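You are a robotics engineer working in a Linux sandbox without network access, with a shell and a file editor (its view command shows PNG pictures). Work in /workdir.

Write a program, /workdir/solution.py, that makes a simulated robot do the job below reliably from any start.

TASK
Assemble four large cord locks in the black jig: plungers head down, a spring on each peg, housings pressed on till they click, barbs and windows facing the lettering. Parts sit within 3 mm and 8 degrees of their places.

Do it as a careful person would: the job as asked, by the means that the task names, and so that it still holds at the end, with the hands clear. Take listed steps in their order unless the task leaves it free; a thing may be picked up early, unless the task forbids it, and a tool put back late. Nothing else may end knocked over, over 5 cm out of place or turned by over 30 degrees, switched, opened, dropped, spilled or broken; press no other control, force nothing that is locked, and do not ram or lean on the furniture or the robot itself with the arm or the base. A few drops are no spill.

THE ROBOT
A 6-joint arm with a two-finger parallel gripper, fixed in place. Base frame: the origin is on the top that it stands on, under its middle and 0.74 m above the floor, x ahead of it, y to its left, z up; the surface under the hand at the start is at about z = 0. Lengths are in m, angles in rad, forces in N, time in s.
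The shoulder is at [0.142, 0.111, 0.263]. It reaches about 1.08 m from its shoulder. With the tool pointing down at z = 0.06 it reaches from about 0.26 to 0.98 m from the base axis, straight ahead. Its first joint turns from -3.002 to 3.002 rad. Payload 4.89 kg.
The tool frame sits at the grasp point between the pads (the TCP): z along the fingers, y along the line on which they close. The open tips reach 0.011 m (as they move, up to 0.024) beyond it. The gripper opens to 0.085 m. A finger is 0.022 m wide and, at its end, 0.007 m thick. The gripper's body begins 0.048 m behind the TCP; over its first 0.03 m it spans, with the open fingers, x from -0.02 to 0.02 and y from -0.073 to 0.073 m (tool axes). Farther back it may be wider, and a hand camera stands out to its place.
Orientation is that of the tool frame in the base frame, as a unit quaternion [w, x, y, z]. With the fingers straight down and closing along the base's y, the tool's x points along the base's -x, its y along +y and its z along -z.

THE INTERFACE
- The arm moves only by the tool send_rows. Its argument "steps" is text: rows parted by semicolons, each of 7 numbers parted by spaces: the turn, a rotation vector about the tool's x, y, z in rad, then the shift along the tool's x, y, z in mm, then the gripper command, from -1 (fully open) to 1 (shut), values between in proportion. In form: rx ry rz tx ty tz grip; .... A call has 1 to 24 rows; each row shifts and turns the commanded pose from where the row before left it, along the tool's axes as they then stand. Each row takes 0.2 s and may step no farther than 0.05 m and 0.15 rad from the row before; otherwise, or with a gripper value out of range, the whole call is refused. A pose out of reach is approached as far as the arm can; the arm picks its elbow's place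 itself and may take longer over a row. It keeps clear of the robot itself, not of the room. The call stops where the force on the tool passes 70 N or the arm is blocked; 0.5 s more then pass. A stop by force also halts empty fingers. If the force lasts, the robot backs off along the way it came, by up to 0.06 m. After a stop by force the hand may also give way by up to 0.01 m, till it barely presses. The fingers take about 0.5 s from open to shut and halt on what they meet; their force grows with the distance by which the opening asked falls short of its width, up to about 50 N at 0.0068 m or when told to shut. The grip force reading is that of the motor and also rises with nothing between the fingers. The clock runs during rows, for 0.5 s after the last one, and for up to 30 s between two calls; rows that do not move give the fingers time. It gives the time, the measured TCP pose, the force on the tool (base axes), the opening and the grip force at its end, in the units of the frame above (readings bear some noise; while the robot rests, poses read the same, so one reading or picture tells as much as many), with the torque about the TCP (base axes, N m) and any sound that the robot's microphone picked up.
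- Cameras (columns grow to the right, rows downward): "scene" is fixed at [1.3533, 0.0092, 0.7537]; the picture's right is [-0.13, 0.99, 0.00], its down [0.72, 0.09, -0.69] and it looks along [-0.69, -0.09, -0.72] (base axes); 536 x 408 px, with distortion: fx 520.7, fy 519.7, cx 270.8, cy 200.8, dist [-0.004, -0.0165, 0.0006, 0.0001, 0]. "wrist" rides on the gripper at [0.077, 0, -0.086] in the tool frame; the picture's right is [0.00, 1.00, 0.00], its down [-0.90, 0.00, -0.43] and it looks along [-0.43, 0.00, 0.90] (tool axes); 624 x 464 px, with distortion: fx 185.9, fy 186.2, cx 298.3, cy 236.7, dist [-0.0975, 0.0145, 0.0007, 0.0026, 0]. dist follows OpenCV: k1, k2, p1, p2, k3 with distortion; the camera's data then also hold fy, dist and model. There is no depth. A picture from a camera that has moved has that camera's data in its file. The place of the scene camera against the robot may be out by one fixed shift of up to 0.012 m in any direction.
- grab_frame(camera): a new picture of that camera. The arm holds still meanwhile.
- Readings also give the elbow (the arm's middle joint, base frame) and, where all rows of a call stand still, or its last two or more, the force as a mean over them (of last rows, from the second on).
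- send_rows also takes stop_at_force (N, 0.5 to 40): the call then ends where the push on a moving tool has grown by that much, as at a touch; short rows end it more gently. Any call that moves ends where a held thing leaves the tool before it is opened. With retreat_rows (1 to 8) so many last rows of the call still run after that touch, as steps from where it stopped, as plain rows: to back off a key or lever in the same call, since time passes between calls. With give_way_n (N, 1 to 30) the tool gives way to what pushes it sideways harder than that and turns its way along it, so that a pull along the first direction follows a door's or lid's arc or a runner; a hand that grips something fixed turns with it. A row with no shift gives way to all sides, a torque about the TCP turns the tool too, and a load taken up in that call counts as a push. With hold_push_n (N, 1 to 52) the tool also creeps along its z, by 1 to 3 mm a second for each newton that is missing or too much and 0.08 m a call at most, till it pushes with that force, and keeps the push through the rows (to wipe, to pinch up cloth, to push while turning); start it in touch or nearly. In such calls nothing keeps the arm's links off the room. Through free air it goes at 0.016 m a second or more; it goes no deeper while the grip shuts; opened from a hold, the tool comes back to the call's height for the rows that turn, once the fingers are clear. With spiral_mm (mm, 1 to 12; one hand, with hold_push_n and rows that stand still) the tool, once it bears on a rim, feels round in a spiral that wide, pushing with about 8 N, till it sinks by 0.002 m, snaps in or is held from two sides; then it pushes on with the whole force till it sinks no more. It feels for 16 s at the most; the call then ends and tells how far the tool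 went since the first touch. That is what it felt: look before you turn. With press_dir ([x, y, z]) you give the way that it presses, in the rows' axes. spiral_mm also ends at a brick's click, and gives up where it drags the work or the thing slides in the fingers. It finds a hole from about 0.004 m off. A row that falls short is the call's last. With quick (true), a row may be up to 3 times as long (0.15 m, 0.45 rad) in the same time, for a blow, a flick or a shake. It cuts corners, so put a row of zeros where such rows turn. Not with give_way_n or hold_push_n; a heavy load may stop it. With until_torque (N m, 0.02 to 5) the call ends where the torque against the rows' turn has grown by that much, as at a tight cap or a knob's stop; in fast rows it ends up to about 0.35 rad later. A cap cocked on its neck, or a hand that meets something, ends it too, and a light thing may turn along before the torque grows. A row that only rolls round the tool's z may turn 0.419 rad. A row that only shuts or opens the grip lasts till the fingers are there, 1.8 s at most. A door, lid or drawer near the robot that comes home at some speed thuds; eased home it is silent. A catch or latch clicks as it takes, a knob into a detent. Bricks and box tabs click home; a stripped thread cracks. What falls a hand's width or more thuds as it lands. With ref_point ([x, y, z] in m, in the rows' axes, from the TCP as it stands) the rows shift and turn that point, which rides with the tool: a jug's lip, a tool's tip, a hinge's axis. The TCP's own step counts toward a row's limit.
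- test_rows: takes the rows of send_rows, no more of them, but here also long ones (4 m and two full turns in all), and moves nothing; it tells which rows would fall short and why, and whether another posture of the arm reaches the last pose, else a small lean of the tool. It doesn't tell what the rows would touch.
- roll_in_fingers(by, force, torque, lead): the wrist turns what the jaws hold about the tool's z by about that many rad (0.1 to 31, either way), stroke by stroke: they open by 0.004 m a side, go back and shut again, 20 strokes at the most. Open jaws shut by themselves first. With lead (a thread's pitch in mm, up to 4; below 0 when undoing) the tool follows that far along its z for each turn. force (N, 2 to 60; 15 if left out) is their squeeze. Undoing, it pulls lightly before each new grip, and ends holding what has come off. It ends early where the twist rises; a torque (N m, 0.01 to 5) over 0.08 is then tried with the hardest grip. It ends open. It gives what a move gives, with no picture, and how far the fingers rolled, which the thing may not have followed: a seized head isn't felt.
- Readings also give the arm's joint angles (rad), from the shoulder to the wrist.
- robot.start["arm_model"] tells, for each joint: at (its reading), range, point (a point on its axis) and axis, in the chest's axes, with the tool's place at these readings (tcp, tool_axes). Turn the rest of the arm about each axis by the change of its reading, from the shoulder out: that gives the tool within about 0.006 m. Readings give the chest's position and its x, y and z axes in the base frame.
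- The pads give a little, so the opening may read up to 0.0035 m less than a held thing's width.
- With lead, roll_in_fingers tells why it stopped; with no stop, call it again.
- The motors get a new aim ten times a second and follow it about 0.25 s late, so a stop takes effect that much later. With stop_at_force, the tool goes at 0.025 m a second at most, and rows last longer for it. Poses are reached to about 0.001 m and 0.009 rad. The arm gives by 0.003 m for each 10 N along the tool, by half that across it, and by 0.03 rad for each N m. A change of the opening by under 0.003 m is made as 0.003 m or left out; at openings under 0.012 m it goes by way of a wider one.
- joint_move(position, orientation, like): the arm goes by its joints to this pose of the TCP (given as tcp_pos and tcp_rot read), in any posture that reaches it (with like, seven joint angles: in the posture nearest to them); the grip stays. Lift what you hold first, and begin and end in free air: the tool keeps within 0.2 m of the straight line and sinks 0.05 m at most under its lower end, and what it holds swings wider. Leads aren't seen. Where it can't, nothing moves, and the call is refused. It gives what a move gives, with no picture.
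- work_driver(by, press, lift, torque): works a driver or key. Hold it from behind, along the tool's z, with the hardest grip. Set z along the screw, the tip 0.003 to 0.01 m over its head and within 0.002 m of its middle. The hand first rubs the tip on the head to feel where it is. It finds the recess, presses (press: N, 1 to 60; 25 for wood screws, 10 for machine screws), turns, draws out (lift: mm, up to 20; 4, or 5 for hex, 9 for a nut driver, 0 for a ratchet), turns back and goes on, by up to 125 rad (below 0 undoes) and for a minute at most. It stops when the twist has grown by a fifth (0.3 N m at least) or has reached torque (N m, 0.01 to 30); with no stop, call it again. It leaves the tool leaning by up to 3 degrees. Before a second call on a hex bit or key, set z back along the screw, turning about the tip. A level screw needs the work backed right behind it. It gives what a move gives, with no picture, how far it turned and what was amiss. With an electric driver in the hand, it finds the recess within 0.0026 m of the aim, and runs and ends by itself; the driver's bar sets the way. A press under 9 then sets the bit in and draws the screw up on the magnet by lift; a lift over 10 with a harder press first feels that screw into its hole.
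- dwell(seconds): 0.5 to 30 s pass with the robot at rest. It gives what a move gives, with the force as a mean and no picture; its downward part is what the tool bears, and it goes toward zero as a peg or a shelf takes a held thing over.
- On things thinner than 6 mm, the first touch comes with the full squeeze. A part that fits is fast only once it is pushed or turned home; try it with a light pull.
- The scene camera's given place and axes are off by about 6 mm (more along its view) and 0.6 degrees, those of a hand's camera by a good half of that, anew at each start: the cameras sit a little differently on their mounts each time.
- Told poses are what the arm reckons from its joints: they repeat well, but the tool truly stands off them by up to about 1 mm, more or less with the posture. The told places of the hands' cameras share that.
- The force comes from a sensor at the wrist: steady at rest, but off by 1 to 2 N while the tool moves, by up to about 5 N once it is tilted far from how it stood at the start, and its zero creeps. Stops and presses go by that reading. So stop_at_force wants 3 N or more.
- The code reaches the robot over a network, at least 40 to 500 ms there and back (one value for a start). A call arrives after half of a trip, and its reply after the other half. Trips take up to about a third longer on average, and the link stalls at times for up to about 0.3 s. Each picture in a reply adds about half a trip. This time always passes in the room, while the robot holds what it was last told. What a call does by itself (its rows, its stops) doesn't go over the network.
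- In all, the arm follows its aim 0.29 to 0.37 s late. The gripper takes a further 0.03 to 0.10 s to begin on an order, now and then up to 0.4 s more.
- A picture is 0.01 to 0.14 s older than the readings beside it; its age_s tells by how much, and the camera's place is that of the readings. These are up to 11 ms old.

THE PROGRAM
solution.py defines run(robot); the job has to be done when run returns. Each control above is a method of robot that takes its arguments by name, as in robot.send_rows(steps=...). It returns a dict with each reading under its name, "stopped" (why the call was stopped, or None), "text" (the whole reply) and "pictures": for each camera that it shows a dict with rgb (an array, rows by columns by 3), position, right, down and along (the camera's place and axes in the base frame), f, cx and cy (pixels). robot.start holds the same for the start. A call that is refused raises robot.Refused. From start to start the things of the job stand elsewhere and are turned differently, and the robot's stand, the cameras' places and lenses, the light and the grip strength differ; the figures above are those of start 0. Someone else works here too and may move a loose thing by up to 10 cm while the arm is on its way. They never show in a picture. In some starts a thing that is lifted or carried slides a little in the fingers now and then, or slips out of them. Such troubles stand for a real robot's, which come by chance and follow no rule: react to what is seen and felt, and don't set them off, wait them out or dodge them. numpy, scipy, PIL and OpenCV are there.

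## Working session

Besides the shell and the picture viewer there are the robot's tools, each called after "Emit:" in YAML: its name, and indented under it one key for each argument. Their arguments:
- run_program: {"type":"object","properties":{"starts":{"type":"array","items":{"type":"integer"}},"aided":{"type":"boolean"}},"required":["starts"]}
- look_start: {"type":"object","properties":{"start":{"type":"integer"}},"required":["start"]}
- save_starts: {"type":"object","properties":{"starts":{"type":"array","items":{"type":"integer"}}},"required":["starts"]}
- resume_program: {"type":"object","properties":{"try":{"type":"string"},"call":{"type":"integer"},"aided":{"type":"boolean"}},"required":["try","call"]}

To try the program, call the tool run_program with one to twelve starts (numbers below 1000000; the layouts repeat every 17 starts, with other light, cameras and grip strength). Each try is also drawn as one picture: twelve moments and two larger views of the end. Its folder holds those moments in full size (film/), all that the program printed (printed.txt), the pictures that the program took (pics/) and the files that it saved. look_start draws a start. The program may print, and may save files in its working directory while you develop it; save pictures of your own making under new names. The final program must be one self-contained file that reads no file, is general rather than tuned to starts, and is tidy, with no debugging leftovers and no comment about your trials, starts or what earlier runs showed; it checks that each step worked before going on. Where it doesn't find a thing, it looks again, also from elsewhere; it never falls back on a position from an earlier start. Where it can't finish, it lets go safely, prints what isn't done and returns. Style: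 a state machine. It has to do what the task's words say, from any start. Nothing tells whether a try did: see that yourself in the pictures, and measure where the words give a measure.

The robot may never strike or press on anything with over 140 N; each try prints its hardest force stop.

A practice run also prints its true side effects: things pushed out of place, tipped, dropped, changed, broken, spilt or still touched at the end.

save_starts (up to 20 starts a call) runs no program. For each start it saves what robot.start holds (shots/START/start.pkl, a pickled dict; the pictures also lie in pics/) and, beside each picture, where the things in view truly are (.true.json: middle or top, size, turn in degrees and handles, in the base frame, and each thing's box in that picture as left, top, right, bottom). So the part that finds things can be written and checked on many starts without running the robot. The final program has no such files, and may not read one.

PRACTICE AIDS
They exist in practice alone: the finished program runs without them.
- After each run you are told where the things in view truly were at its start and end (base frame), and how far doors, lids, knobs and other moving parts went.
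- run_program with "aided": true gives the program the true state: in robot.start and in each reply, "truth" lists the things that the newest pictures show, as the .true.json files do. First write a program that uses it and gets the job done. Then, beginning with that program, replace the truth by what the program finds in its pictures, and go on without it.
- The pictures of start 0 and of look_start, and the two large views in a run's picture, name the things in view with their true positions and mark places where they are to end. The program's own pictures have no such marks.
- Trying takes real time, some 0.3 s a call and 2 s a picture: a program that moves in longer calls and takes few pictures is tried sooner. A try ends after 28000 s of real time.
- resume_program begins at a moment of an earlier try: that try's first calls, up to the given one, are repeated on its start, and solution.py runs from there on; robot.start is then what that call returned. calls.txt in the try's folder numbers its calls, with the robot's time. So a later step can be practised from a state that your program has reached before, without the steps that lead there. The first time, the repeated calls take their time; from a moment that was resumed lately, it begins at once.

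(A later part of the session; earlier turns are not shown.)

Emit:
run_program:
  starts: [200,201,202,203,204,205]
  aided: true

```text
start 200: the program ran to its end; ended at 3771 s after 2042 calls; force stops 0; side effects: none; picture: runs/052_start200/film.png
truly, at the start (base frame, m): large lock plunger middle [0.788, -0.297, 0.012], turned 3.0 degrees; large lock spring middle [0.552, -0.254, 0.023], turned 177.0 degrees; large lock plunger middle [0.721, -0.34, 0.012], turned -54.0 degrees; large lock plunger middle [0.673, -0.329, 0.012], turned -153.0 degrees; large lock plunger middle [0.578, -0.196, 0.012], turned -122.0 degrees; large lock spring middle [0.438, -0.248, 0.023], turned 177.0 degrees; large lock housing middle [0.445, -0.348, 0.007], turned 51.0 degrees; large lock housing middle [0.754, -0.247, 0.007], turned 9.0 degrees; large lock housing middle [0.433, -0.408, 0.007], turned -171.0 degrees; large lock housing middle [0.356, -0.163, 0.007], turned -26.0 degrees; yellow cord tip middle [0.335, -0.314, 0.006], turned 180.0 degrees; yellow cord tip middle [0.294, -0.314, 0.006], turned -180.0 degrees; red cord tip middle [0.249, -0.314, 0.006], turned 180.0 degrees; yellow drawcord middle [0.315, -0.228, 0.003]; red cord tip middle [0.208, -0.314, 0.006], turned -180.0 degrees; red drawcord middle [0.228, -0.228, 0.003]
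truly, at the end (base frame, m): large lock plunger middle [0.681, -0.295, 0.028], turned 180.0 degrees; large lock plunger middle [0.577, -0.295, 0.028], turned -180.0 degrees; large lock plunger middle [0.525, -0.295, 0.028], turned 180.0 degrees; large lock plunger middle [0.629, -0.295, 0.028], turned -180.0 degrees; large lock housing middle [0.525, -0.295, 0.037], turned -180.0 degrees; large lock housing middle [0.629, -0.295, 0.037], turned -180.0 degrees; large lock housing middle [0.681, -0.295, 0.037], turned -180.0 degrees; large lock housing middle [0.577, -0.295, 0.037], turned -180.0 degrees; plunger rack middle [0.708, -0.2, 0.007], turned 180.0 degrees; spring rack middle [0.494, -0.251, 0.011], turned 177.0 degrees; housing rack middle [0.603, -0.385, 0.011], turned 180.0 degrees; yellow cord tip middle [0.336, -0.314, 0.006], turned -180.0 degrees; yellow drawcord middle [0.314, -0.228, 0.003]; yellow cord tip middle [0.293, -0.314, 0.006], turned -180.0 degrees; leaflet middle [0.728, -0.551, 0.133], turned -177.0 degrees; red cord tip middle [0.249, -0.314, 0.006], turned 180.0 degrees
fit: the part has slipped from the fingers
move: the part has slipped from the fingers
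move: the part has slipped from the fingers
fit: the part has slipped from the fingers
take_off: the spring does not sit as it should
move: the part has slipped from the fingers
move: the part has slipped from the fingers
fit: the part has slipped from the fingers
move: the part has slipped from the fingers
move: the part has slipped from the fingers
fit: the part has slipped from the fingers
clicked 4 setbacks 11 cpu 440
calls 2042 pics 563 t 3770

start 201: the program ran to its end; ended at 4473 s after 2469 calls; force stops 3, the hardest at 70 N; side effects: none; picture: runs/052_start201/film.png
truly, at the start (base frame, m): large lock plunger middle [0.897, -0.035, 0.012], turned -136.0 degrees; large lock spring middle [0.681, -0.084, 0.023], turned 174.0 degrees; large lock plunger middle [0.61, -0.387, 0.012], turned 83.0 degrees; large lock spring middle [0.643, -0.08, 0.023], turned 174.0 degrees; large lock plunger middle [0.903, -0.128, 0.012], turned 74.0 degrees; large lock plunger middle [0.489, -0.225, 0.012], turned -166.0 degrees; large lock housing middle [0.581, -0.159, 0.013], turned -83.0 degrees; large lock housing middle [0.468, -0.137, 0.007], turned 65.0 degrees; large lock housing middle [0.772, -0.39, 0.007], turned 153.0 degrees; large lock housing middle [0.574, -0.285, 0.007], turned -148.0 degrees; yellow drawcord middle [0.415, -0.178, 0.003]; yellow cord tip middle [0.435, -0.264, 0.006], turned 180.0 degrees; yellow cord tip middle [0.393, -0.264, 0.006], turned 180.0 degrees; red cord tip middle [0.349, -0.264, 0.006], turned 180.0 degrees; red drawcord middle [0.328, -0.178, 0.003]; red cord tip middle [0.307, -0.264, 0.006], turned 180.0 degrees
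truly, at the end (base frame, m): large lock housing middle [0.78, -0.246, 0.037], turned 180.0 degrees; large lock housing middle [0.676, -0.245, 0.037], turned -180.0 degrees; large lock housing middle [0.729, -0.246, 0.037], turned 180.0 degrees; large lock housing middle [0.625, -0.245, 0.037], turned 180.0 degrees; plunger rack middle [0.683, -0.148, 0.007], turned -179.0 degrees; spring rack middle [0.625, -0.079, 0.011], turned 174.0 degrees; housing rack middle [0.676, -0.31, 0.011], turned -176.0 degrees; yellow drawcord middle [0.415, -0.178, 0.003]; yellow cord tip middle [0.393, -0.264, 0.006], turned 180.0 degrees; leaflet middle [0.712, -0.519, 0.133], turned 180.0 degrees; red cord tip middle [0.349, -0.264, 0.006], turned 180.0 degrees; red drawcord middle [0.328, -0.178, 0.003]; red cord tip middle [0.307, -0.264, 0.006], turned 180.0 degrees
fit: the part has slipped from the fingers
fit: the part has slipped from the fingers
fit: the part has slipped from the fingers
inspect: the plunger is not where it was seen
fit: the part has slipped from the fingers
move: the spring is not in the fingers as it should be
move: the spring is not in the fingers as it should be
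move: the spring is not in the fingers as it should be
move: the spring is not in the fingers as it should be
move: moving parts about does not help
move: the spring is not in the fingers as it should be
move: the spring is not in the fingers as it should be
move: the part has slipped from the fingers
move: moving parts about does not help
move: the part has slipped from the fingers
fit: the part has slipped from the fingers
move: the part has slipped from the fingers
clicked 4 setbacks 17 cpu 373
calls 2469 pics 607 t 4473

start 202: the program ran to its end; ended at 3248 s after 1695 calls; force stops 0; side effects: none; picture: runs/052_start202/film.png
truly, at the start (base frame, m): large lock plunger middle [0.895, -0.31, 0.012], turned -38.0 degrees; large lock plunger middle [0.701, -0.277, 0.012], turned 160.0 degrees; large lock plunger middle [0.934, -0.138, 0.012], turned 18.0 degrees; large lock spring middle [0.483, -0.181, 0.023], turned 175.0 degrees; large lock plunger middle [0.808, -0.299, 0.012], turned 20.0 degrees; large lock spring middle [0.445, -0.178, 0.023], turned 175.0 degrees; large lock housing middle [0.499, -0.266, 0.007], turned 26.0 degrees; large lock housing middle [0.85, -0.208, 0.007], turned -29.0 degrees; large lock housing middle [0.561, -0.097, 0.007], turned -168.0 degrees; large lock housing middle [0.617, -0.06, 0.013], turned -99.0 degrees; plunger rack middle [0.719, -0.086, 0.007], turned 176.0 degrees; spring rack middle [0.502, -0.183, 0.011], turned 175.0 degrees; yellow drawcord middle [0.365, -0.178, 0.003]
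truly, at the end (base frame, m): large lock housing middle [0.679, -0.245, 0.037], turned 180.0 degrees; large lock housing middle [0.731, -0.245, 0.037], turned -179.0 degrees; large lock housing middle [0.627, -0.246, 0.037], turned -180.0 degrees; large lock housing middle [0.575, -0.245, 0.037], turned 180.0 degrees; plunger rack middle [0.719, -0.086, 0.007], turned 176.0 degrees; spring rack middle [0.502, -0.183, 0.011], turned 175.0 degrees; housing rack middle [0.652, -0.335, 0.011], turned 180.0 degrees; leaflet middle [0.675, -0.479, 0.133], turned 175.0 degrees; yellow drawcord middle [0.365, -0.178, 0.003]; yellow cord tip middle [0.343, -0.264, 0.006], turned 180.0 degrees; red cord tip middle [0.299, -0.264, 0.006], turned 180.0 degrees; red drawcord middle [0.278, -0.178, 0.003]; red cord tip middle [0.257, -0.264, 0.006], turned 180.0 degrees
fit: the part has slipped from the fingers
fit: the part has slipped from the fingers
fit: the part has slipped from the fingers
fit: the part has slipped from the fingers
fit: the spring is not in the fingers as it should be
fit: the part has slipped from the fingers
fit: the part has slipped from the fingers
move: the part has slipped from the fingers
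move: the part has slipped from the fingers
clicked 4 setbacks 9 cpu 310
calls 1695 pics 464 t 3247

start 203: the program ran to its end; ended at 3253 s after 1696 calls; force stops 0; side effects: none; picture: runs/052_start203/film.png
truly, at the start (base frame, m): large lock plunger middle [0.829, -0.278, 0.012], turned -13.0 degrees; large lock plunger middle [0.516, -0.059, 0.012], turned -146.0 degrees; large lock spring middle [0.605, -0.251, 0.023], turned -177.0 degrees; large lock plunger middle [0.519, -0.201, 0.012], turned 19.0 degrees; large lock spring middle [0.567, -0.253, 0.023], turned -177.0 degrees; large lock plunger middle [0.625, -0.119, 0.012], turned 61.0 degrees; large lock spring middle [0.529, -0.255, 0.023], turned -177.0 degrees; large lock housing middle [0.447, -0.337, 0.007], turned -26.0 degrees; large lock housing middle [0.789, -0.148, 0.007], turned -5.0 degrees; large lock housing middle [0.559, -0.336, 0.007], turned -178.0 degrees; large lock housing middle [0.555, -0.137, 0.007], turned 179.0 degrees
truly, at the end (base frame, m): large lock plunger middle [0.731, -0.295, 0.028], turned -180.0 degrees; large lock plunger middle [0.575, -0.295, 0.028], turned 180.0 degrees; large lock plunger middle [0.679, -0.295, 0.028], turned 180.0 degrees; large lock plunger middle [0.627, -0.295, 0.028], turned -180.0 degrees; large lock housing middle [0.627, -0.295, 0.037], turned -180.0 degrees; large lock housing middle [0.679, -0.295, 0.037], turned -180.0 degrees; large lock housing middle [0.731, -0.295, 0.037], turned -180.0 degrees; large lock housing middle [0.575, -0.295, 0.037], turned -179.0 degrees; plunger rack middle [0.703, -0.178, 0.007], turned 179.0 degrees; spring rack middle [0.586, -0.252, 0.011], turned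 -177.0 degrees; housing rack middle [0.653, -0.385, 0.011], turned 180.0 degrees; yellow cord tip middle [0.386, -0.314, 0.006], turned 180.0 degrees; yellow drawcord middle [0.364, -0.228, 0.003]; leaflet middle [0.759, -0.537, 0.133], turned 174.0 degrees; yellow cord tip middle [0.343, -0.315, 0.006], turned -180.0 degrees; red cord tip middle [0.299, -0.314, 0.006], turned 180.0 degrees
fit: the part has slipped from the fingers
move: the part has slipped from the fingers
move: the part has slipped from the fingers
move: the part has slipped from the fingers
fit: the part has slipped from the fingers
move: the part has slipped from the fingers
fit: the part has slipped from the fingers
fit: the part has slipped from the fingers
fit: the part has slipped from the fingers
move: the part has slipped from the fingers
move: the part has slipped from the fingers
clicked 4 setbacks 11 cpu 189
calls 1696 pics 485 t 3252

start 204: the program ran to its end; ended at 2845 s after 1530 calls; force stops 0; side effects: none; picture: runs/052_start204/film.png
truly, at the start (base frame, m): large lock plunger middle [0.851, -0.18, 0.012], turned -144.0 degrees; large lock spring middle [0.666, -0.075, 0.023], turned -178.0 degrees; large lock plunger middle [0.866, 0.027, 0.012], turned -42.0 degrees; large lock spring middle [0.628, -0.077, 0.023], turned -178.0 degrees; large lock plunger middle [0.741, -0.105, 0.012], turned 2.0 degrees; large lock spring middle [0.59, -0.078, 0.023], turned -178.0 degrees; large lock plunger middle [0.943, -0.121, 0.012], turned -125.0 degrees; large lock spring middle [0.552, -0.08, 0.023], turned -178.0 degrees; large lock housing middle [0.769, 0.043, 0.007], turned 9.0 degrees; large lock housing middle [0.694, 0.0, 0.007],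 turned -161.0 degrees; large lock housing middle [0.924, -0.182, 0.007], turned -148.0 degrees; large lock housing middle [0.51, -0.013, 0.007], turned 140.0 degrees; yellow drawcord middle [0.464, -0.077, 0.003]; red drawcord middle [0.377, -0.077, 0.003]; spring rack middle [0.609, -0.077, 0.011], turned -178.0 degrees; yellow cord tip middle [0.484, -0.164, 0.006], turned -180.0 degrees
truly, at the end (base frame, m): large lock plunger middle [0.778, -0.145, 0.028], turned 180.0 degrees; large lock plunger middle [0.726, -0.145, 0.028], turned -180.0 degrees; large lock plunger middle [0.83, -0.145, 0.028], turned -180.0 degrees; large lock plunger middle [0.674, -0.145, 0.028], turned -180.0 degrees; large lock housing middle [0.778, -0.145, 0.037], turned 180.0 degrees; large lock housing middle [0.726, -0.145, 0.037], turned 180.0 degrees; large lock housing middle [0.83, -0.145, 0.037], turned 180.0 degrees; large lock housing middle [0.674, -0.145, 0.037], turned 180.0 degrees; plunger rack middle [0.856, -0.05, 0.007], turned -180.0 degrees; spring rack middle [0.609, -0.077, 0.011], turned -178.0 degrees; housing rack middle [0.751, -0.235, 0.011], turned -180.0 degrees; yellow cord tip middle [0.484, -0.164, 0.006], turned -180.0 degrees; yellow drawcord middle [0.464, -0.077, 0.003]; leaflet middle [0.839, -0.397, 0.133], turned 174.0 degrees; yellow cord tip middle [0.442, -0.164, 0.006], turned -180.0 degrees; red cord tip middle [0.398, -0.164, 0.006], turned -180.0 degrees
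fit: the part has slipped from the fingers
fit: the part has slipped from the fingers
move: the part has slipped from the fingers
fit: the part has slipped from the fingers
fit: the part has slipped from the fingers
take_off: the plunger does not sit as it should
move: the part has slipped from the fingers
move: the part has slipped from the fingers
clicked 4 setbacks 8 cpu 298
calls 1530 pics 439 t 2844

start 205: the program ran to its end; ended at 4037 s after 1891 calls; force stops 0; side effects: none; picture: runs/052_start205/film.png
truly, at the start (base frame, m): large lock plunger middle [0.686, -0.331, 0.012], turned -51.0 degrees; large lock plunger middle [0.603, -0.244, 0.012], turned 68.0 degrees; large lock plunger middle [0.912, -0.241, 0.012], turned 144.0 degrees; large lock plunger middle [0.778, -0.158, 0.012], turned -126.0 degrees; large lock housing middle [0.578, -0.303, 0.007], turned 81.0 degrees; large lock housing middle [0.885, -0.159, 0.007], turned 87.0 degrees; large lock housing middle [0.505, -0.118, 0.009], turned -47.0 degrees; large lock housing middle [0.582, -0.182, 0.007], turned 93.0 degrees; spring rack middle [0.719, -0.013, 0.011], turned 166.0 degrees; yellow drawcord middle [0.464, -0.127, 0.003]; plunger rack middle [0.856, -0.1, 0.007], turned -180.0 degrees
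truly, at the end (base frame, m): large lock housing middle [0.83, -0.195, 0.037], turned 180.0 degrees; large lock housing middle [0.725, -0.195, 0.037], turned -180.0 degrees; large lock housing middle [0.674, -0.195, 0.037], turned -180.0 degrees; large lock housing middle [0.777, -0.195, 0.037], turned -180.0 degrees; spring rack middle [0.718, -0.013, 0.011], turned 166.0 degrees; plunger rack middle [0.856, -0.1, 0.007], turned -180.0 degrees; housing rack middle [0.751, -0.285, 0.011], turned -180.0 degrees; yellow drawcord middle [0.464, -0.127, 0.003]; leaflet middle [0.773, -0.461, 0.133], turned 180.0 degrees; red cord tip middle [0.398, -0.214, 0.006], turned -180.0 degrees; red drawcord middle [0.377, -0.127, 0.003]; red cord tip middle [0.356, -0.214, 0.006], turned -180.0 degrees
fit: the part has slipped from the fingers
fit: the part has slipped from the fingers
fit: the part has slipped from the fingers
take_off: the plunger does not sit as it should
fit: the part has slipped from the fingers
fit: the part has slipped from the fingers
take_off: the plunger does not sit as it should
move: the part has slipped from the fingers
fit: the part has slipped from the fingers
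fit: the part has slipped from the fingers
fit: the part has slipped from the fingers
move: the spring is not in the fingers as it should be
fit: the part has slipped from the fingers
clicked 4 setbacks 13 cpu 284
calls 1891 pics 525 t 4036
```

```bash
cd /workdir; grep -v "seated.*True\|there True\|feel left [345].. under 4[78]\|NEW.*\(cord\|rack\|leaf\|housing\)\|== re\|== survey\|lifted\|carried" runs/052_start201/log.txt | awk '/DROP spring/{f=1} f{print}' | cut -c1-175 | sed -n 1,75p
```

```text
 649 1171 DROP spring at [104.36 -80.4  104.9 ]
 649 1171    STOP forced drop: the held thing left the tool [] w 0.0 None
 649 1171 !! fit: the part has slipped from the fingers
 660 1186 NEW large lock spring [0.583, -0.121, 0.002] -161.0 90
 673 1206 [('h', 0.81, 772, -391), ('h', 0.8, 581, -160), ('h', 0.74, 468, -138), ('h', 0.86, 573, -286), ('h', 0.71, 772, -389), ('s', 0.66, 583, -122)]
 738 1325 insp spring [582.9 -121.4 2.2 | 108.6 90.0 0.0] 0.69 lead 2.6 gr 0 true [ 583 -121    2] y-161 t90 d[ 0.1  0.4 -0.2]
 738 1325 == move 3 spring
 738 1325 pick w4.3 o16.3 tilt 0 camz 0.00 held [5.0 0.0 23.0 | 0.0 -90.0 0.0] under 1.0
 745 1345    feel left 2.4 under -0.1 xy [0.22 0.09] F [1.1 0.2 0.4] 
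 751 1354    STOP stopped in row 1: the force on the tool passed its limit at 70 N (the readings are from after the stop); the commanded pose is now the measured one [] w 0.0 
 751 1354 !! move: the spring is not in the fingers as it should be
 760 1366 NEW large lock spring [0.559, -0.132, 0.002] 20.0 90
 775 1389 [('h', 0.8, 772, -391), ('h', 0.8, 581, -160), ('h', 0.77, 468, -138), ('h', 0.87, 573, -286), ('p', 0.46, 778, -376), ('s', 0.55, 559, -132)]
 838 1504 insp spring [558.6 -132.4 2.2 | 111.9 90.0 0.0] 0.74 lead 3.0 gr 0 true [ 559 -132    2] y20 t90 d[ 0.4  0.4 -0.2]
 838 1504 == move 3 spring
 838 1504 pick w4.3 o16.3 tilt 0 camz 0.00 held [5.0 0.0 23.0 | 0.0 -90.0 0.0] under 1.0
 845 1525    feel left 2.7 under 0.1 xy [ 0.34 -0.06] F [ 0.3 -0.3 -0.1] 
 847 1528 !! move: the spring is not in the fingers as it should be
 856 1541 NEW large lock spring [0.564, -0.132, 0.002] -158.0 90
 871 1564 [('h', 0.81, 772, -391), ('h', 0.8, 581, -160), ('h', 0.73, 468, -138), ('h', 0.86, 573, -286), ('p', 0.47, 777, -376), ('p', 0.42, 571, -150), ('s', 0.67, 563, -132
 937 1683 insp spring [563.6 -131.8 2.2 | 112.9 90.0 0.0] 0.77 lead 1.9 gr 0 true [ 564 -132    2] y-158 t90 d[ 0.4 -0.2 -0.2]
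 937 1683 == move 3 spring
 937 1683 pick w4.3 o16.3 tilt 0 camz 0.00 held [13.0 0.0 23.0 | 0.0 -90.0 0.0] under 1.0
 945 1706    feel left 2.6 under 0.0 xy [ 0.46 -0.32] F [-0.2 -0.5  0. ] 
 949 1711 !! move: the spring is not in the fingers as it should be
 973 1747 [('h', 0.81, 772, -391), ('h', 0.82, 580, -160), ('h', 0.73, 468, -138), ('h', 0.87, 573, -286), ('p', 0.37, 571, -147), ('s', 0.69, 563, -132)]
1039 1865 insp spring [563.7 -131.9 2.2 | 114.2 90.0 0.0] 0.73 lead 2.0 gr 0 true [ 564 -132    2] y-157 t90 d[ 0.3 -0.1 -0.2]
1039 1865 == move 3 spring
1039 1865 pick w4.3 o16.3 tilt 0 camz -0.00 held [16.2 0.0 23.0 | 0.0 -90.0 0.0] under 1.0
1046 1888    feel left 2.8 under 0.2 xy [ 0.06 -0.42] F [1.  0.5 0.3] 
1049 1892 !! move: the spring is not in the fingers as it should be
1060 1908 NEW large lock spring [0.57, -0.131, 0.002] 22.0 90
1073 1928 [('h', 0.8, 772, -391), ('h', 0.79, 580, -160), ('h', 0.78, 468, -138), ('h', 0.86, 573, -286), ('s', 0.67, 570, -132), ('s', 0.39, 674, -248)]
1112 1997 == clear 2 spring
1123 2020 insp NONE for spring [674.3 -247.5 24.2 | 4.3 90.0 0.0] 0.39
1151 2074 insp spring [570.2 -131.8 2.2 | 113.3 90.0 0.0] 0.70 lead 2.7 gr 0 true [ 570 -131    2] y22 t90 d[-0.2  0.8 -0.2]
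1151 2074 == move 3 spring
1151 2074 !! move: moving parts about does not help
1170 2106 [('h', 0.81, 772, -391), ('h', 0.82, 580, -160), ('h', 0.77, 468, -138), ('h', 0.87, 573, -286), ('p', 0.47, 571, -148), ('s', 0.7, 570, -132)]
1239 2228 insp spring [570.2 -131.4 2.2 | 113.6 90.0 0.0] 0.75 lead 2.4 gr 0 true [ 570 -131    2] y22 t90 d[-0.2  0.4 -0.2]
1239 2228 == move 3 spring
1239 2228 pick w4.3 o16.3 tilt 0 camz 0.00 held [15.0 0.0 23.0 | 0.0 -90.0 0.0] under 1.0
1249 2256    feel left 2.7 under 0.1 xy [0.3  0.26] F [-0.5  0.1  0.4] 
1255 2264    STOP stopped in row 1: the force on the tool passed its limit at 70 N (the readings are from after the stop); the commanded pose is now the measured one [] w 0.0 
1255 2264 !! move: the spring is not in the fingers as it should be
1279 2300 [('h', 0.81, 772, -391), ('h', 0.82, 580, -160), ('h', 0.86, 573, -286), ('h', 0.73, 468, -138), ('p', 0.46, 571, -146), ('p', 0.46, 777, -376), ('s', 0.68, 573, -13
1345 2421 insp spring [573.1 -132.4 2.2 | 88.4 90.0 0.0] 0.69 lead 2.1 gr 0 true [ 573 -132    2] y-3 t90 d[-0.1  0.4 -0.2]
1345 2421 == move 3 spring
1345 2421 pick w4.3 o16.3 tilt 0 camz 0.00 held [16.2 0.0 23.0 | 0.0 -90.0 0.0] under 1.0
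1355 2450    feel left 2.8 under 0.3 xy [-0.13 -0.1 ] F [-0.8  1.  -0.6] 
1358 2454    STOP stopped in row 1: the force on the tool passed its limit at 70 N (the readings are from after the stop); the commanded pose is now the measured one [] w 0.0 
1358 2454 !! move: the spring is not in the fingers as it should be
1371 2471 NEW large lock spring [0.574, -0.133, 0.002] -4.0 90
1382 2489 [('h', 0.8, 772, -390), ('h', 0.74, 468, -138), ('h', 0.79, 581, -160), ('h', 0.86, 573, -286), ('p', 0.46, 572, -148), ('s', 0.77, 574, -133), ('s', 0.37, 785, -248
1388 2511 == clear 0 spring
1398 2530 insp NONE for spring [785.1 -247.7 27.4 | 0.8 90.0 0.0] 0.37
1454 2624 insp spring [574.3 -133.2 2.2 | 86.6 90.0 0.0] 0.72 lead 2.6 gr 0 true [ 574 -133    2] y-4 t90 d[-0.3  0.2 -0.2]
1454 2624 == move 3 spring
1454 2624 pick w4.3 o16.3 tilt 0 camz 0.00 held [16.2 0.0 23.0 | 0.0 -90.0 0.0] under 1.0
1461 2656    feel left 2.6 under 0.0 xy [ 0.05 -0.29] F [-0.9  0.5 -0.7] 
1471 2670 DROP spring at [ 118.95 -158.18  105.3 ]
1471 2670    STOP forced drop: the held thing left the tool [] w 0.0 None
1471 2670 !! move: the part has slipped from the fingers
1480 2681 NEW large lock spring [0.543, -0.14, 0.002] -62.0 90
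1495 2704 [('h', 0.8, 772, -391), ('h', 0.8, 580, -162), ('h', 0.78, 467, -138), ('h', 0.88, 573, -286), ('p', 0.44, 778, -376), ('s', 0.68, 543, -141)]
1556 2817 insp spring [543.2 -140.6 2.2 | 27.4 90.0 0.0] 0.76 lead 2.5 gr 0 true [ 543 -140    2] y-62 t90 d[-0.2  0.6 -0.2]
1556 2817 == move 3 spring
1556 2817 pick w4.3 o9.8 tilt 0 camz 0.00 held [2.0 -0.0 23.0 | 0.0 -90.0 0.0] under 1.0
1563 2839    feel left 2.6 under 0.0 xy [0.21 0.09] F [-0.7  0.4 -1.1] 
1572 2856    feel left 5.6 under 2.1 xy [0.25 0.25] F [-0.5  0.3 -0.7] 
1579 2866 NEW large lock spring [0.471, -0.046, 0.002] -70.0 90
1584 2876 insp spring [470.8 -46.4 2.2 | 19.9 90.0 0.0] 0.74 lead 2.5 gr 0 true [471 -46   2] y-70 t90 d[ 0.2  0.4 -0.2]
1584 2876 == move 3 spring
1584 2876 !! move: moving parts about does not help
1604 2913 [('h', 0.8, 772, -391), ('h', 0.82, 580, -162), ('h', 0.74, 468, -138), ('h', 0.87, 573, -286), ('s', 0.69, 470, -47)]
```

```bash
cd /workdir && wc -l src/*.py && cat mk.sh
```

```text
   123 src/a_geometry.py
   214 src/b_arm.py
   215 src/c_view.py
   372 src/d_shapes.py
   119 src/e_fit.py
   254 src/f_scene.py
   112 src/f_springs.py
   333 src/g_plan.py
   268 src/h_look.py
   184 src/i_hands.py
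   272 src/j_job.py
  2466 total
#!/bin/bash
cd /workdir; if [ "$1" = final ]; then cat src/*.py > solution.py; else cat src/*.py dev/rec.py dev/log.py $1 > solution.py; fi; python -c "import solution" && wc -l solution.py
```

```bash
cd /workdir && cat src/d_shapes.py
```

```text
# ---------------------------------------------------------------- shapes of the things

def lattice(low, high, pitch):
    """Points that fill a box evenly, its faces included."""
    axes = [np.linspace(a, b, int(np.ceil((b - a) / pitch - 1e-6)) + 1) for a, b in zip(low, high)]
    return np.stack(np.meshgrid(*axes, indexing="ij"), -1)


def thinned(points, count):
    return points[np.random.default_rng(0).permutation(len(points))[:count]]


@dataclass
class Grip:
    """Two opposite places for the pads, in the part's own axes, and how deep and near to a pad's edge they may lie.

    Where the pads meet a rounded part askew, they touch it by the stagger to either side of the point.
    If they take it by their edges, they come in and leave at a slope, from the side on which they overhang.
    """
    axis: np.ndarray
    width: float
    point: np.ndarray
    depths: np.ndarray
    margin: float
    cost: float
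    stagger: np.ndarray
    slope: float


def grip(axis, width, point, depths, margin, cost=0.0, stagger=(0, 0, 0), slope=0.0):
    return Grip(axis, width * MM, np.array(point) * MM, np.array(depths) * MM, margin * MM, cost, np.array(stagger) * MM, slope)


@dataclass
class Mark:
    """A feature that tells a part's sides apart: it makes the bright points lighter than the dark ones."""
    bright: np.ndarray
    dark: np.ndarray
    shows_from: Callable
    threshold: float
    scale: float


class Shape:
    """A solid known by points on its sharp edges, each with the normals of the two faces that meet there."""
    channel = "white"
    contrast = 0.12

    def __init__(self):
        self.rim = np.zeros((0, 3, 3))

    def add_edge(self, start, end, first, second, spacing):
        count = max(1, round(np.linalg.norm(end - start) / spacing))
        points = start + (np.arange(count) + 0.5)[:, None] / count * (end - start)
        normals = np.broadcast_to([first, second], (count, 2, 3))
        self.rim = np.concatenate([self.rim, np.concatenate([points[:, None], normals], 1)])

    def add_prism(self, corners, low, high, axis, spacing, caps=(True, True)):
        """The edges of a polygon drawn out along an axis; seen against the axis, the solid lies to its left."""
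        ahead = np.roll(corners, -1, 0)
        normals = unit(np.cross(ahead - corners, axis))
        for a, b, normal, before in zip(corners, ahead, normals, np.roll(normals, 1, 0)):
            for wanted, level, sign in zip(caps, (low, high), (-1, 1)):
                if wanted:
                    self.add_edge(a + level * axis, b + level * axis, normal, sign * axis, spacing)
            self.add_edge(a + low * axis, a + high * axis, normal, before, spacing)

    def solid(self, points):
        return np.zeros(points.shape[:-1], bool)

    def outline(self, eye):
        """The edge points where the surface turns away from the eye, and the outward direction across the view."""
        points, first, second = self.rim.transpose(1, 0, 2)
        sight = unit(points - eye)
        a, b = (first * sight).sum(1), (second * sight).sum(1)
        turning = a * b < 0
        points, sight = points[turning], sight[turning]
        outward = unit(np.abs(b[turning, None]) * first[turning] + np.abs(a[turning, None]) * second[turning])
        steps = np.arange(1.0, 30.0, 1.5)[:, None, None] * MM
        visible = ~self.solid(points + 0.4 * MM * outward - steps * sight).any(0)
        return points[visible], outward[visible]


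class Part(Shape):
    """A part of a lock. Its origin is its middle, x runs along it, z points up as it is assembled.

    Marks tell its flips apart, while its twins are poses that make no difference. Looks are sets of directions
    to see it from. It is lowered from entry above its seat, at the offsets of search, till it stops within seat_play.
    """
    marks = ()
    twins = seat_turns = [np.eye(4)]

    def sample_volume(self):
        """Points on its surface (skin), well inside it (core) and just outside it (shell)."""
        grid = lattice(-self.half - 5 * MM, self.half + 5 * MM, 0.5 * MM)
        inside = self.solid(grid)
        depth, height = ndimage.distance_transform_edt(inside) / 2, ndimage.distance_transform_edt(~inside) / 2
        self.spans = [(-self.half, self.half)]
        self.skin = thinned(grid[inside & (depth < 0.6)], 900)
        self.core = thinned(grid[depth >= 1.4], 48)
        self.shell = thinned(grid[(height > 2) & (height < 4)], 64)

    def upright(self):
        return [shift(0, 0, self.half[2])]

    def flat(self):
        return [shift(0, 0, self.half[1]) @ turn(EX * side * np.pi / 2) for side in (1, -1)]

    def overturned(self):
        return []

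    def rests(self):
        """All poses in which it stays on a level top."""
        return self.upright() + self.flat() + self.overturned()

    def resting_height(self, axes):
        return -(self.skin @ axes[2]).min()

    def covers(self, eye, points):
        """Which lines of sight through these points meet the part."""
        reach = np.linalg.norm(self.half)
        sight = unit(points - eye)
        nearest = points - (points * sight).sum(-1, keepdims=True) * sight
        return self.solid(nearest + np.arange(-reach, reach, 1.5 * MM)[:, None, None] * sight).any(0)


class Plunger(Part):
    """The head is on -z, the barb on -y."""
    name = "plunger"
    half = np.array([15.8, 3.1, 10.75]) * MM
    HALF_PROFILE = [(0, -10.75), (7.5, -10.5), (13.8, -9.75), (15.3, -8.55), (15.8, -5.75), (15.8, 6.25), (14.6, 9.05),
                    (11.8, 10.75), (4.0, 10.75), (2.9, 9.45), (2.9, 2.55), (1.45, 2.55), (0.75, 13.85)]
    grips = [grip(EY, 6.5, (0, 0, 6.75), [3.5], 2.5),
             *(grip(EY, 6.5, (x, 0, 6.75), [3.5], 3, cost=0.4) for x in (-9, 9)),
             *(grip(EX, 31.6, (0, 0, z), [2, 3, 4.5], 1.75, cost=0.6) for z in (2, 4.5)),
             *(grip(EZ, 21.5, (x, 0, 0.1), [2, 3, 4.5], 2, cost=0.9) for x in (-8, 8))]
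    flips = [np.eye(4), turn(EZ * np.pi)]
    looks = [[(0, -42), (0, 0), (0, 42)], [(25, 0), (0, 0)], [(-25, 0), (12, 0)]]
    seat_height, entry, seat_play, seat_force = 26.75 * MM, 10 * MM, 1.4 * MM, 12
    search = [(0, 0), (1.2, 0), (-1.2, 0), (0, 0.9), (0, -0.9), (2.6, 0), (-2.6, 0), (0, 1.8), (0, -1.8)]

    def __init__(self):
        super().__init__()
        right = np.array(self.HALF_PROFILE)
        profile = np.r_[right, right[:0:-1] * (-1, 1)]
        angles = -np.arange(12) * np.pi / 6
        holes = [(x, 3.75) + 4.05 * np.c_[np.cos(angles), np.sin(angles)] for x in (-9, 9)]
        for loop in (profile, *holes):
            self.add_prism(np.insert(loop, 1, 0, 1) * MM, -3.0 * MM, 3.0 * MM, -EY, 1.3 * MM)
        x, _, z = self.rim[:, 0].T
        self.rim = self.rim[(np.abs(x) > 2 * MM) | (z < 0)]
        self.face = np.zeros((300, 340), np.uint8)
        cv2.fillPoly(self.face, [np.round((loop + (17, 15)) * 10).astype(np.int32) for loop in (profile, *holes)], 1)
        self.sample_volume()
        barb = lattice((-0.7, -4.1, 0), (0.7, -3.7, 0), 0.35).reshape(-1, 3) * MM
        self.marks = [Mark(barb, np.r_[barb - EX * 2.9 * MM, barb + EX * 2.9 * MM],
                           lambda to_eye: abs(to_eye[1]) < 0.07, threshold=0.15, scale=0.4)]

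    def solid(self, points):
        column = np.clip(points[..., 0] / MM * 10 + 170, 0, 339).astype(int)
        row = np.clip(points[..., 2] / MM * 10 + 150, 0, 299).astype(int)
        peg = (np.abs(points[..., 0]) < 2 * MM) & (points[..., 2] > 2.55 * MM)
        return (self.face[row, column] > 0) & (np.abs(points[..., 1]) < np.where(peg, 1.0 * MM, 3.0 * MM))


class Housing(Part):
    """A pebble with its mouth on -z and its window on -y."""
    name = "housing"
    half = np.array([21.4, 7.1, 13.85]) * MM
    SQUARENESS = (2.55, 4.5)
    HOLES, HOLE_RADIUS = (-9 * MM, 9 * MM), 4.55 * MM
    grips = [grip(EY, 13.7, (0, 0, 0), [6, 4], 4), grip(EX, 43.2, (0, 0, 0), [3, 3.5, 4.5, 6], 2.9),
             grip(EZ, 27.8, (0, 0, 0), [3, 4.5, 6], 2.9, cost=0.3)]
    flips = [np.eye(4), turn(EZ * np.pi), turn(EX * np.pi), turn(EY * np.pi)]
    looks = [[(0, -42), (0, 0), (0, 42)], [(0, 52), (0, -52)]]
    seat_height, entry, seat_play, seat_force = 38 * MM, 27 * MM, 5 * MM, 4
    search = [(0, 0), (2.5, 0), (-2.5, 0), (0, 1.3), (0, -1.3), (5, 0), (-5, 0)]

    def __init__(self):
        super().__init__()
        for angle in np.arange(16) * np.pi / 8:
            radial = np.array([np.cos(angle), 0, np.sin(angle)])
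            for x in self.HOLES:
                for side in (1, -1):
                    point = self.on_face(*(EX * x + self.HOLE_RADIUS * radial)[::2], side)
                    self.rim = np.concatenate([self.rim, [[point, side * EY, -radial]]])
        self.sample_volume()
        for angle in np.array([18, -18, 36, -36]) * DEG:
            axis = turn(EY * angle)[:3, 0]
            touch = self.support(axis) / MM
            self.grips = self.grips + [grip(axis, 2 * touch @ axis, (0, 0, 0), [4.5, 6], 2.9, 1.0, touch - (touch @ axis) * axis)]
        z = np.linspace(-7.5, -4, 8) * MM
        window = Mark(np.r_[self.on_face(-3 * MM, z, -1), self.on_face(3 * MM, z, -1)], self.on_face(0.0, z, -1),
                      lambda to_eye: to_eye[1] < -0.45 and abs(to_eye[0]) < 0.5, threshold=0.25, scale=0.3)
        mouth = Mark(self.on_rim(5.2, -5.2), self.on_rim(1, -1), lambda to_eye: to_eye[2] < -0.88, threshold=0.2, scale=0.4)
        lips = [Mark(self.on_rim(4.4 * side), self.on_rim(6 * side, 2.3 * side),
                     lambda to_eye, side=side: -0.88 < to_eye[2] < -0.4 and side * to_eye[1] > 0, threshold=0.12, scale=0.2)
                for side in (1, -1)]
        self.marks = [window, mouth, *lips]

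    def overturned(self):
        return [shift(0, 0, self.half[2]) @ turn(EX * np.pi)]

    def on_rim(self, *levels):
        """Points along the side with the mouth, so many millimetres off the middle plane."""
        p, q = self.SQUARENESS
        x, y = np.array(list(product([-11, -9, -7, -5, -3, 3, 5, 7, 9, 11], levels))).T * MM
        z = ((1 - np.abs(y / self.half[1]) ** q) ** (p / q) - np.abs(x / self.half[0]) ** p) ** (1 / p)
        return np.c_[x, y, -z * self.half[2]]

    def on_face(self, x, z, side):
        p, q = self.SQUARENESS
        radius = (np.abs(x / self.half[0]) ** p + np.abs(z / self.half[2]) ** p) ** (1 / p)
        return np.stack(np.broadcast_arrays(x, side * self.half[1] * (1 - radius ** q) ** (1 / q), z), -1)

    def solid(self, points):
        p, q = self.SQUARENESS
        x, y, z = np.moveaxis(np.abs(points / self.half).astype(np.float32), -1, 0)
        bored = np.hypot(np.abs(points[..., 0]) - self.HOLES[1], points[..., 2]) < self.HOLE_RADIUS
        return ((x ** p + z ** p) ** (q / p) + y ** q < 1) & ~bored

    def support(self, directions):
        """The points of the pebble that lie farthest in these directions."""
        p, q = (n / (n - 1) for n in self.SQUARENESS)
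        x, y, z = np.moveaxis(np.abs(directions * self.half) + 1e-12, -1, 0)
        flat = (x ** p + z ** p) ** (1 / p)
        whole = (flat ** q + y ** q) ** (1 / q)
        scale = (flat / whole) ** (q - 1)
        point = np.stack([scale * (x / flat) ** (p - 1), (y / whole) ** (q - 1), scale * (z / flat) ** (p - 1)], -1)
        return point * self.half * np.sign(directions)

    def outline(self, eye):
        across = unit(np.cross(eye, np.eye(3)[np.argmin(np.abs(eye))]))
        angles = np.arange(192)[:, None] * np.pi / 96
        outward = np.cos(angles) * across + np.sin(angles) * unit(np.cross(eye, across))
        for _ in range(3):
            points = self.support(outward)
            sight = unit(points - eye)
            outward = unit(outward - (outward * sight).sum(1, keepdims=True) * sight)
        run = np.cumsum(np.linalg.norm(points - np.roll(points, 1, 0), axis=1))
        even = np.unique(np.searchsorted(run, np.linspace(0, run[-1], 72, endpoint=False)))
        rim, face, wall = self.rim.transpose(1, 0, 2)
        sight = unit(rim - eye)
        a, b = (face * sight).sum(1), (wall * sight).sum(1)
        near = (a < -0.35) & (b > 0.05)
        into_hole = unit(b[near, None] * face[near] - a[near, None] * wall[near])
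        return np.r_[points[even], rim[near]], np.r_[outward[even], into_hole]


class Spring(Part):
    name = "spring"
    half = np.array([2.2, 2.2, 9.0]) * MM
    grips = [grip(EY, 4.3, (0, 0, 5), [4, 2, 1.2], 1.1), grip(EY, 4.3, (0, 0, 7), [2, 1.2], 1.1, cost=0.5),
             grip(EY, 4.3, (0, 0, 4), [0.6], 0.6, cost=0.3), grip(EZ, 18, (0, 0, 0), [1.5, 1.2], 0.9, cost=1.5, slope=0.25)]
    twins = [turn(EZ * yaw * DEG) for yaw in (0, 90, 45, 135)] + [turn(EY * np.pi)]
    seat_turns = [turn(EZ * yaw * DEG) for yaw in (0, 180, 90, 270)]
    looks = [[(0, -27), (0, 0), (0, 27)], [(27, 0), (-27, 0)]]
    seat_height, entry, seat_play, seat_force = 38.5 * MM, 15 * MM, 5 * MM, 4
    search = [(0, 0), (1.3, 0), (-1.3, 0), (0, 1.2), (0, -1.2), (2.6, 0), (-2.6, 0),
              (1.3, 1.2), (1.3, -1.2), (-1.3, 1.2), (-1.3, -1.2), (3.9, 0), (-3.9, 0)]

    def __init__(self):
        super().__init__()
        angles = np.arange(20) * np.pi / 10
        self.add_prism(np.c_[np.cos(angles), np.sin(angles), 0 * angles] * self.half[0], -self.half[2], self.half[2], EZ, 1 * MM)
        self.sample_volume()

    def flat(self):
        return [shift(0, 0, self.half[0]) @ turn(EY * side * np.pi / 2) for side in (1, -1)]

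    def solid(self, points):
        return (np.hypot(points[..., 0], points[..., 1]) < self.half[0]) & (np.abs(points[..., 2]) < self.half[2])


class Block(Shape):
    """A long box on the table, origin under its middle.

    Its colour is a channel that rises through the tone on it. Extras are smaller boxes (low and high corner) on it,
    posts are such boxes too thin to hide anything, and ledges are other heights at which a part can rest there.
    """

    def __init__(self, name, colour, tone, size, extras=(), posts=(), ledges=()):
        super().__init__()
        self.name, self.colour, self.tone, self.contrast = name, colour, tone, (tone[1] - tone[0]) / 2
        self.channel = "light" if colour == "wood" else colour
        self.size = np.array(size) * MM
        self.floors = np.array([size[2], *ledges]) * MM
        corners = np.array([(1, 1, 0), (-1, 1, 0), (-1, -1, 0), (1, -1, 0)]) * self.size / 2
        self.add_prism(corners, 0.0, self.size[2], EZ, 2.5 * MM, caps=(False, True))
        self.spans = [(corners[2], corners[0] + EZ * self.size[2]), *np.array(extras) * MM]
        grids = [lattice(low, high, 2 * MM) for low, high in [*self.spans, *np.array(posts) * MM]]
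        self.skin = np.concatenate([face.reshape(-1, 3) for grid in grids
                                    for face in (grid[:, :, -1], grid[[0, -1]], grid[:, [0, -1]])])


@dataclass(eq=False)
class Thing:
    shape: Shape
    pose: np.ndarray
    agreement: float = 0.0
    merit: float = 0.0
    ground: float = 0.0
    passed_over: bool = False

    @property
    def place(self):
        return self.pose[:3, 3]

    @property
    def upright(self):
        return bool(slant(self.pose[:3, 2]) < 6 * DEG)

    def seen_within(self, pose, distance, angle):
        """Whether the thing was well seen, this close to a pose."""
        miss = gap(pose, self.pose)
        return self.agreement > 0.4 and np.linalg.norm(miss[:3]) < distance and np.linalg.norm(miss[3:]) < angle

    def levelled(self):
        """The nearest pose in which a plunger or housing stands or lies on its ground."""
        rest = min(self.shape.rests(), key=lambda rest: np.linalg.norm(rest[2, :3] - self.pose[2, :3]))
        return on_table(*self.place[:2], heading(self.pose), self.ground) @ rest

    def off_level(self):
        return np.abs(self.points() - carry(self.levelled(), self.shape.skin)).max()

    def points(self):
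        return carry(self.pose, self.shape.skin)

    def boxes(self):
        return [Box(self.pose, low, high) for low, high in self.shape.spans]


LIKELY, SURE = 0.58, 0.7
SLOTS = np.array([-78, -26, 26, 78]) * MM
SLOT_LENGTH, SLOT_FLOOR, SLOT_PLAY = 33 * MM, 16 * MM, 9 * DEG
PINS = np.array([-57, -19, 19, 57]) * MM

PLUNGER, SPRING, HOUSING = Plunger(), Spring(), Housing()
JIG = Block("jig", "black", (0.6, 0.9), (211.6, 38.4, 22), [((-128, -12, 0), (128, 12, 5))], ledges=[16, 30])
SPRING_RACK = Block("spring rack", "red", (0.2, 0.6), (150, 30, 14),
                    posts=[((x - 1, -1, 14), (x + 1, 1, 24)) for x in PINS / MM])
PLUNGER_RACK = Block("plunger rack", "wood", (0.1, 0.35), (184, 30, 14))
HOUSING_RACK = Block("housing rack", "wood", (0.1, 0.35), (210, 30, 10),
                     [((x - 15, -3, 10), (x + 15, 3, 21)) for x in SLOTS / MM])
ORDER = (PLUNGER, SPRING, HOUSING)


@dataclass(eq=False)
class Lock:
    """What has been put together in one slot of the jig. It is doubtful till its parts have been checked."""
    slot: float
    parts: list = field(default_factory=list)
    doubtful: bool = False
    clicked: bool = False
    given_up: bool = False
    vain_presses: int = 0
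    squeezes: int = 0

    @property
    def done(self):
        return self.clicked and not self.doubtful

    @property
    def lacking(self):
        return ORDER[len(self.parts):]

    @property
    def showing(self):
        """Its parts from the top down, as far as no housing hides them."""
        return self.parts[::-1] if self.lacking else self.parts[-1:]
```

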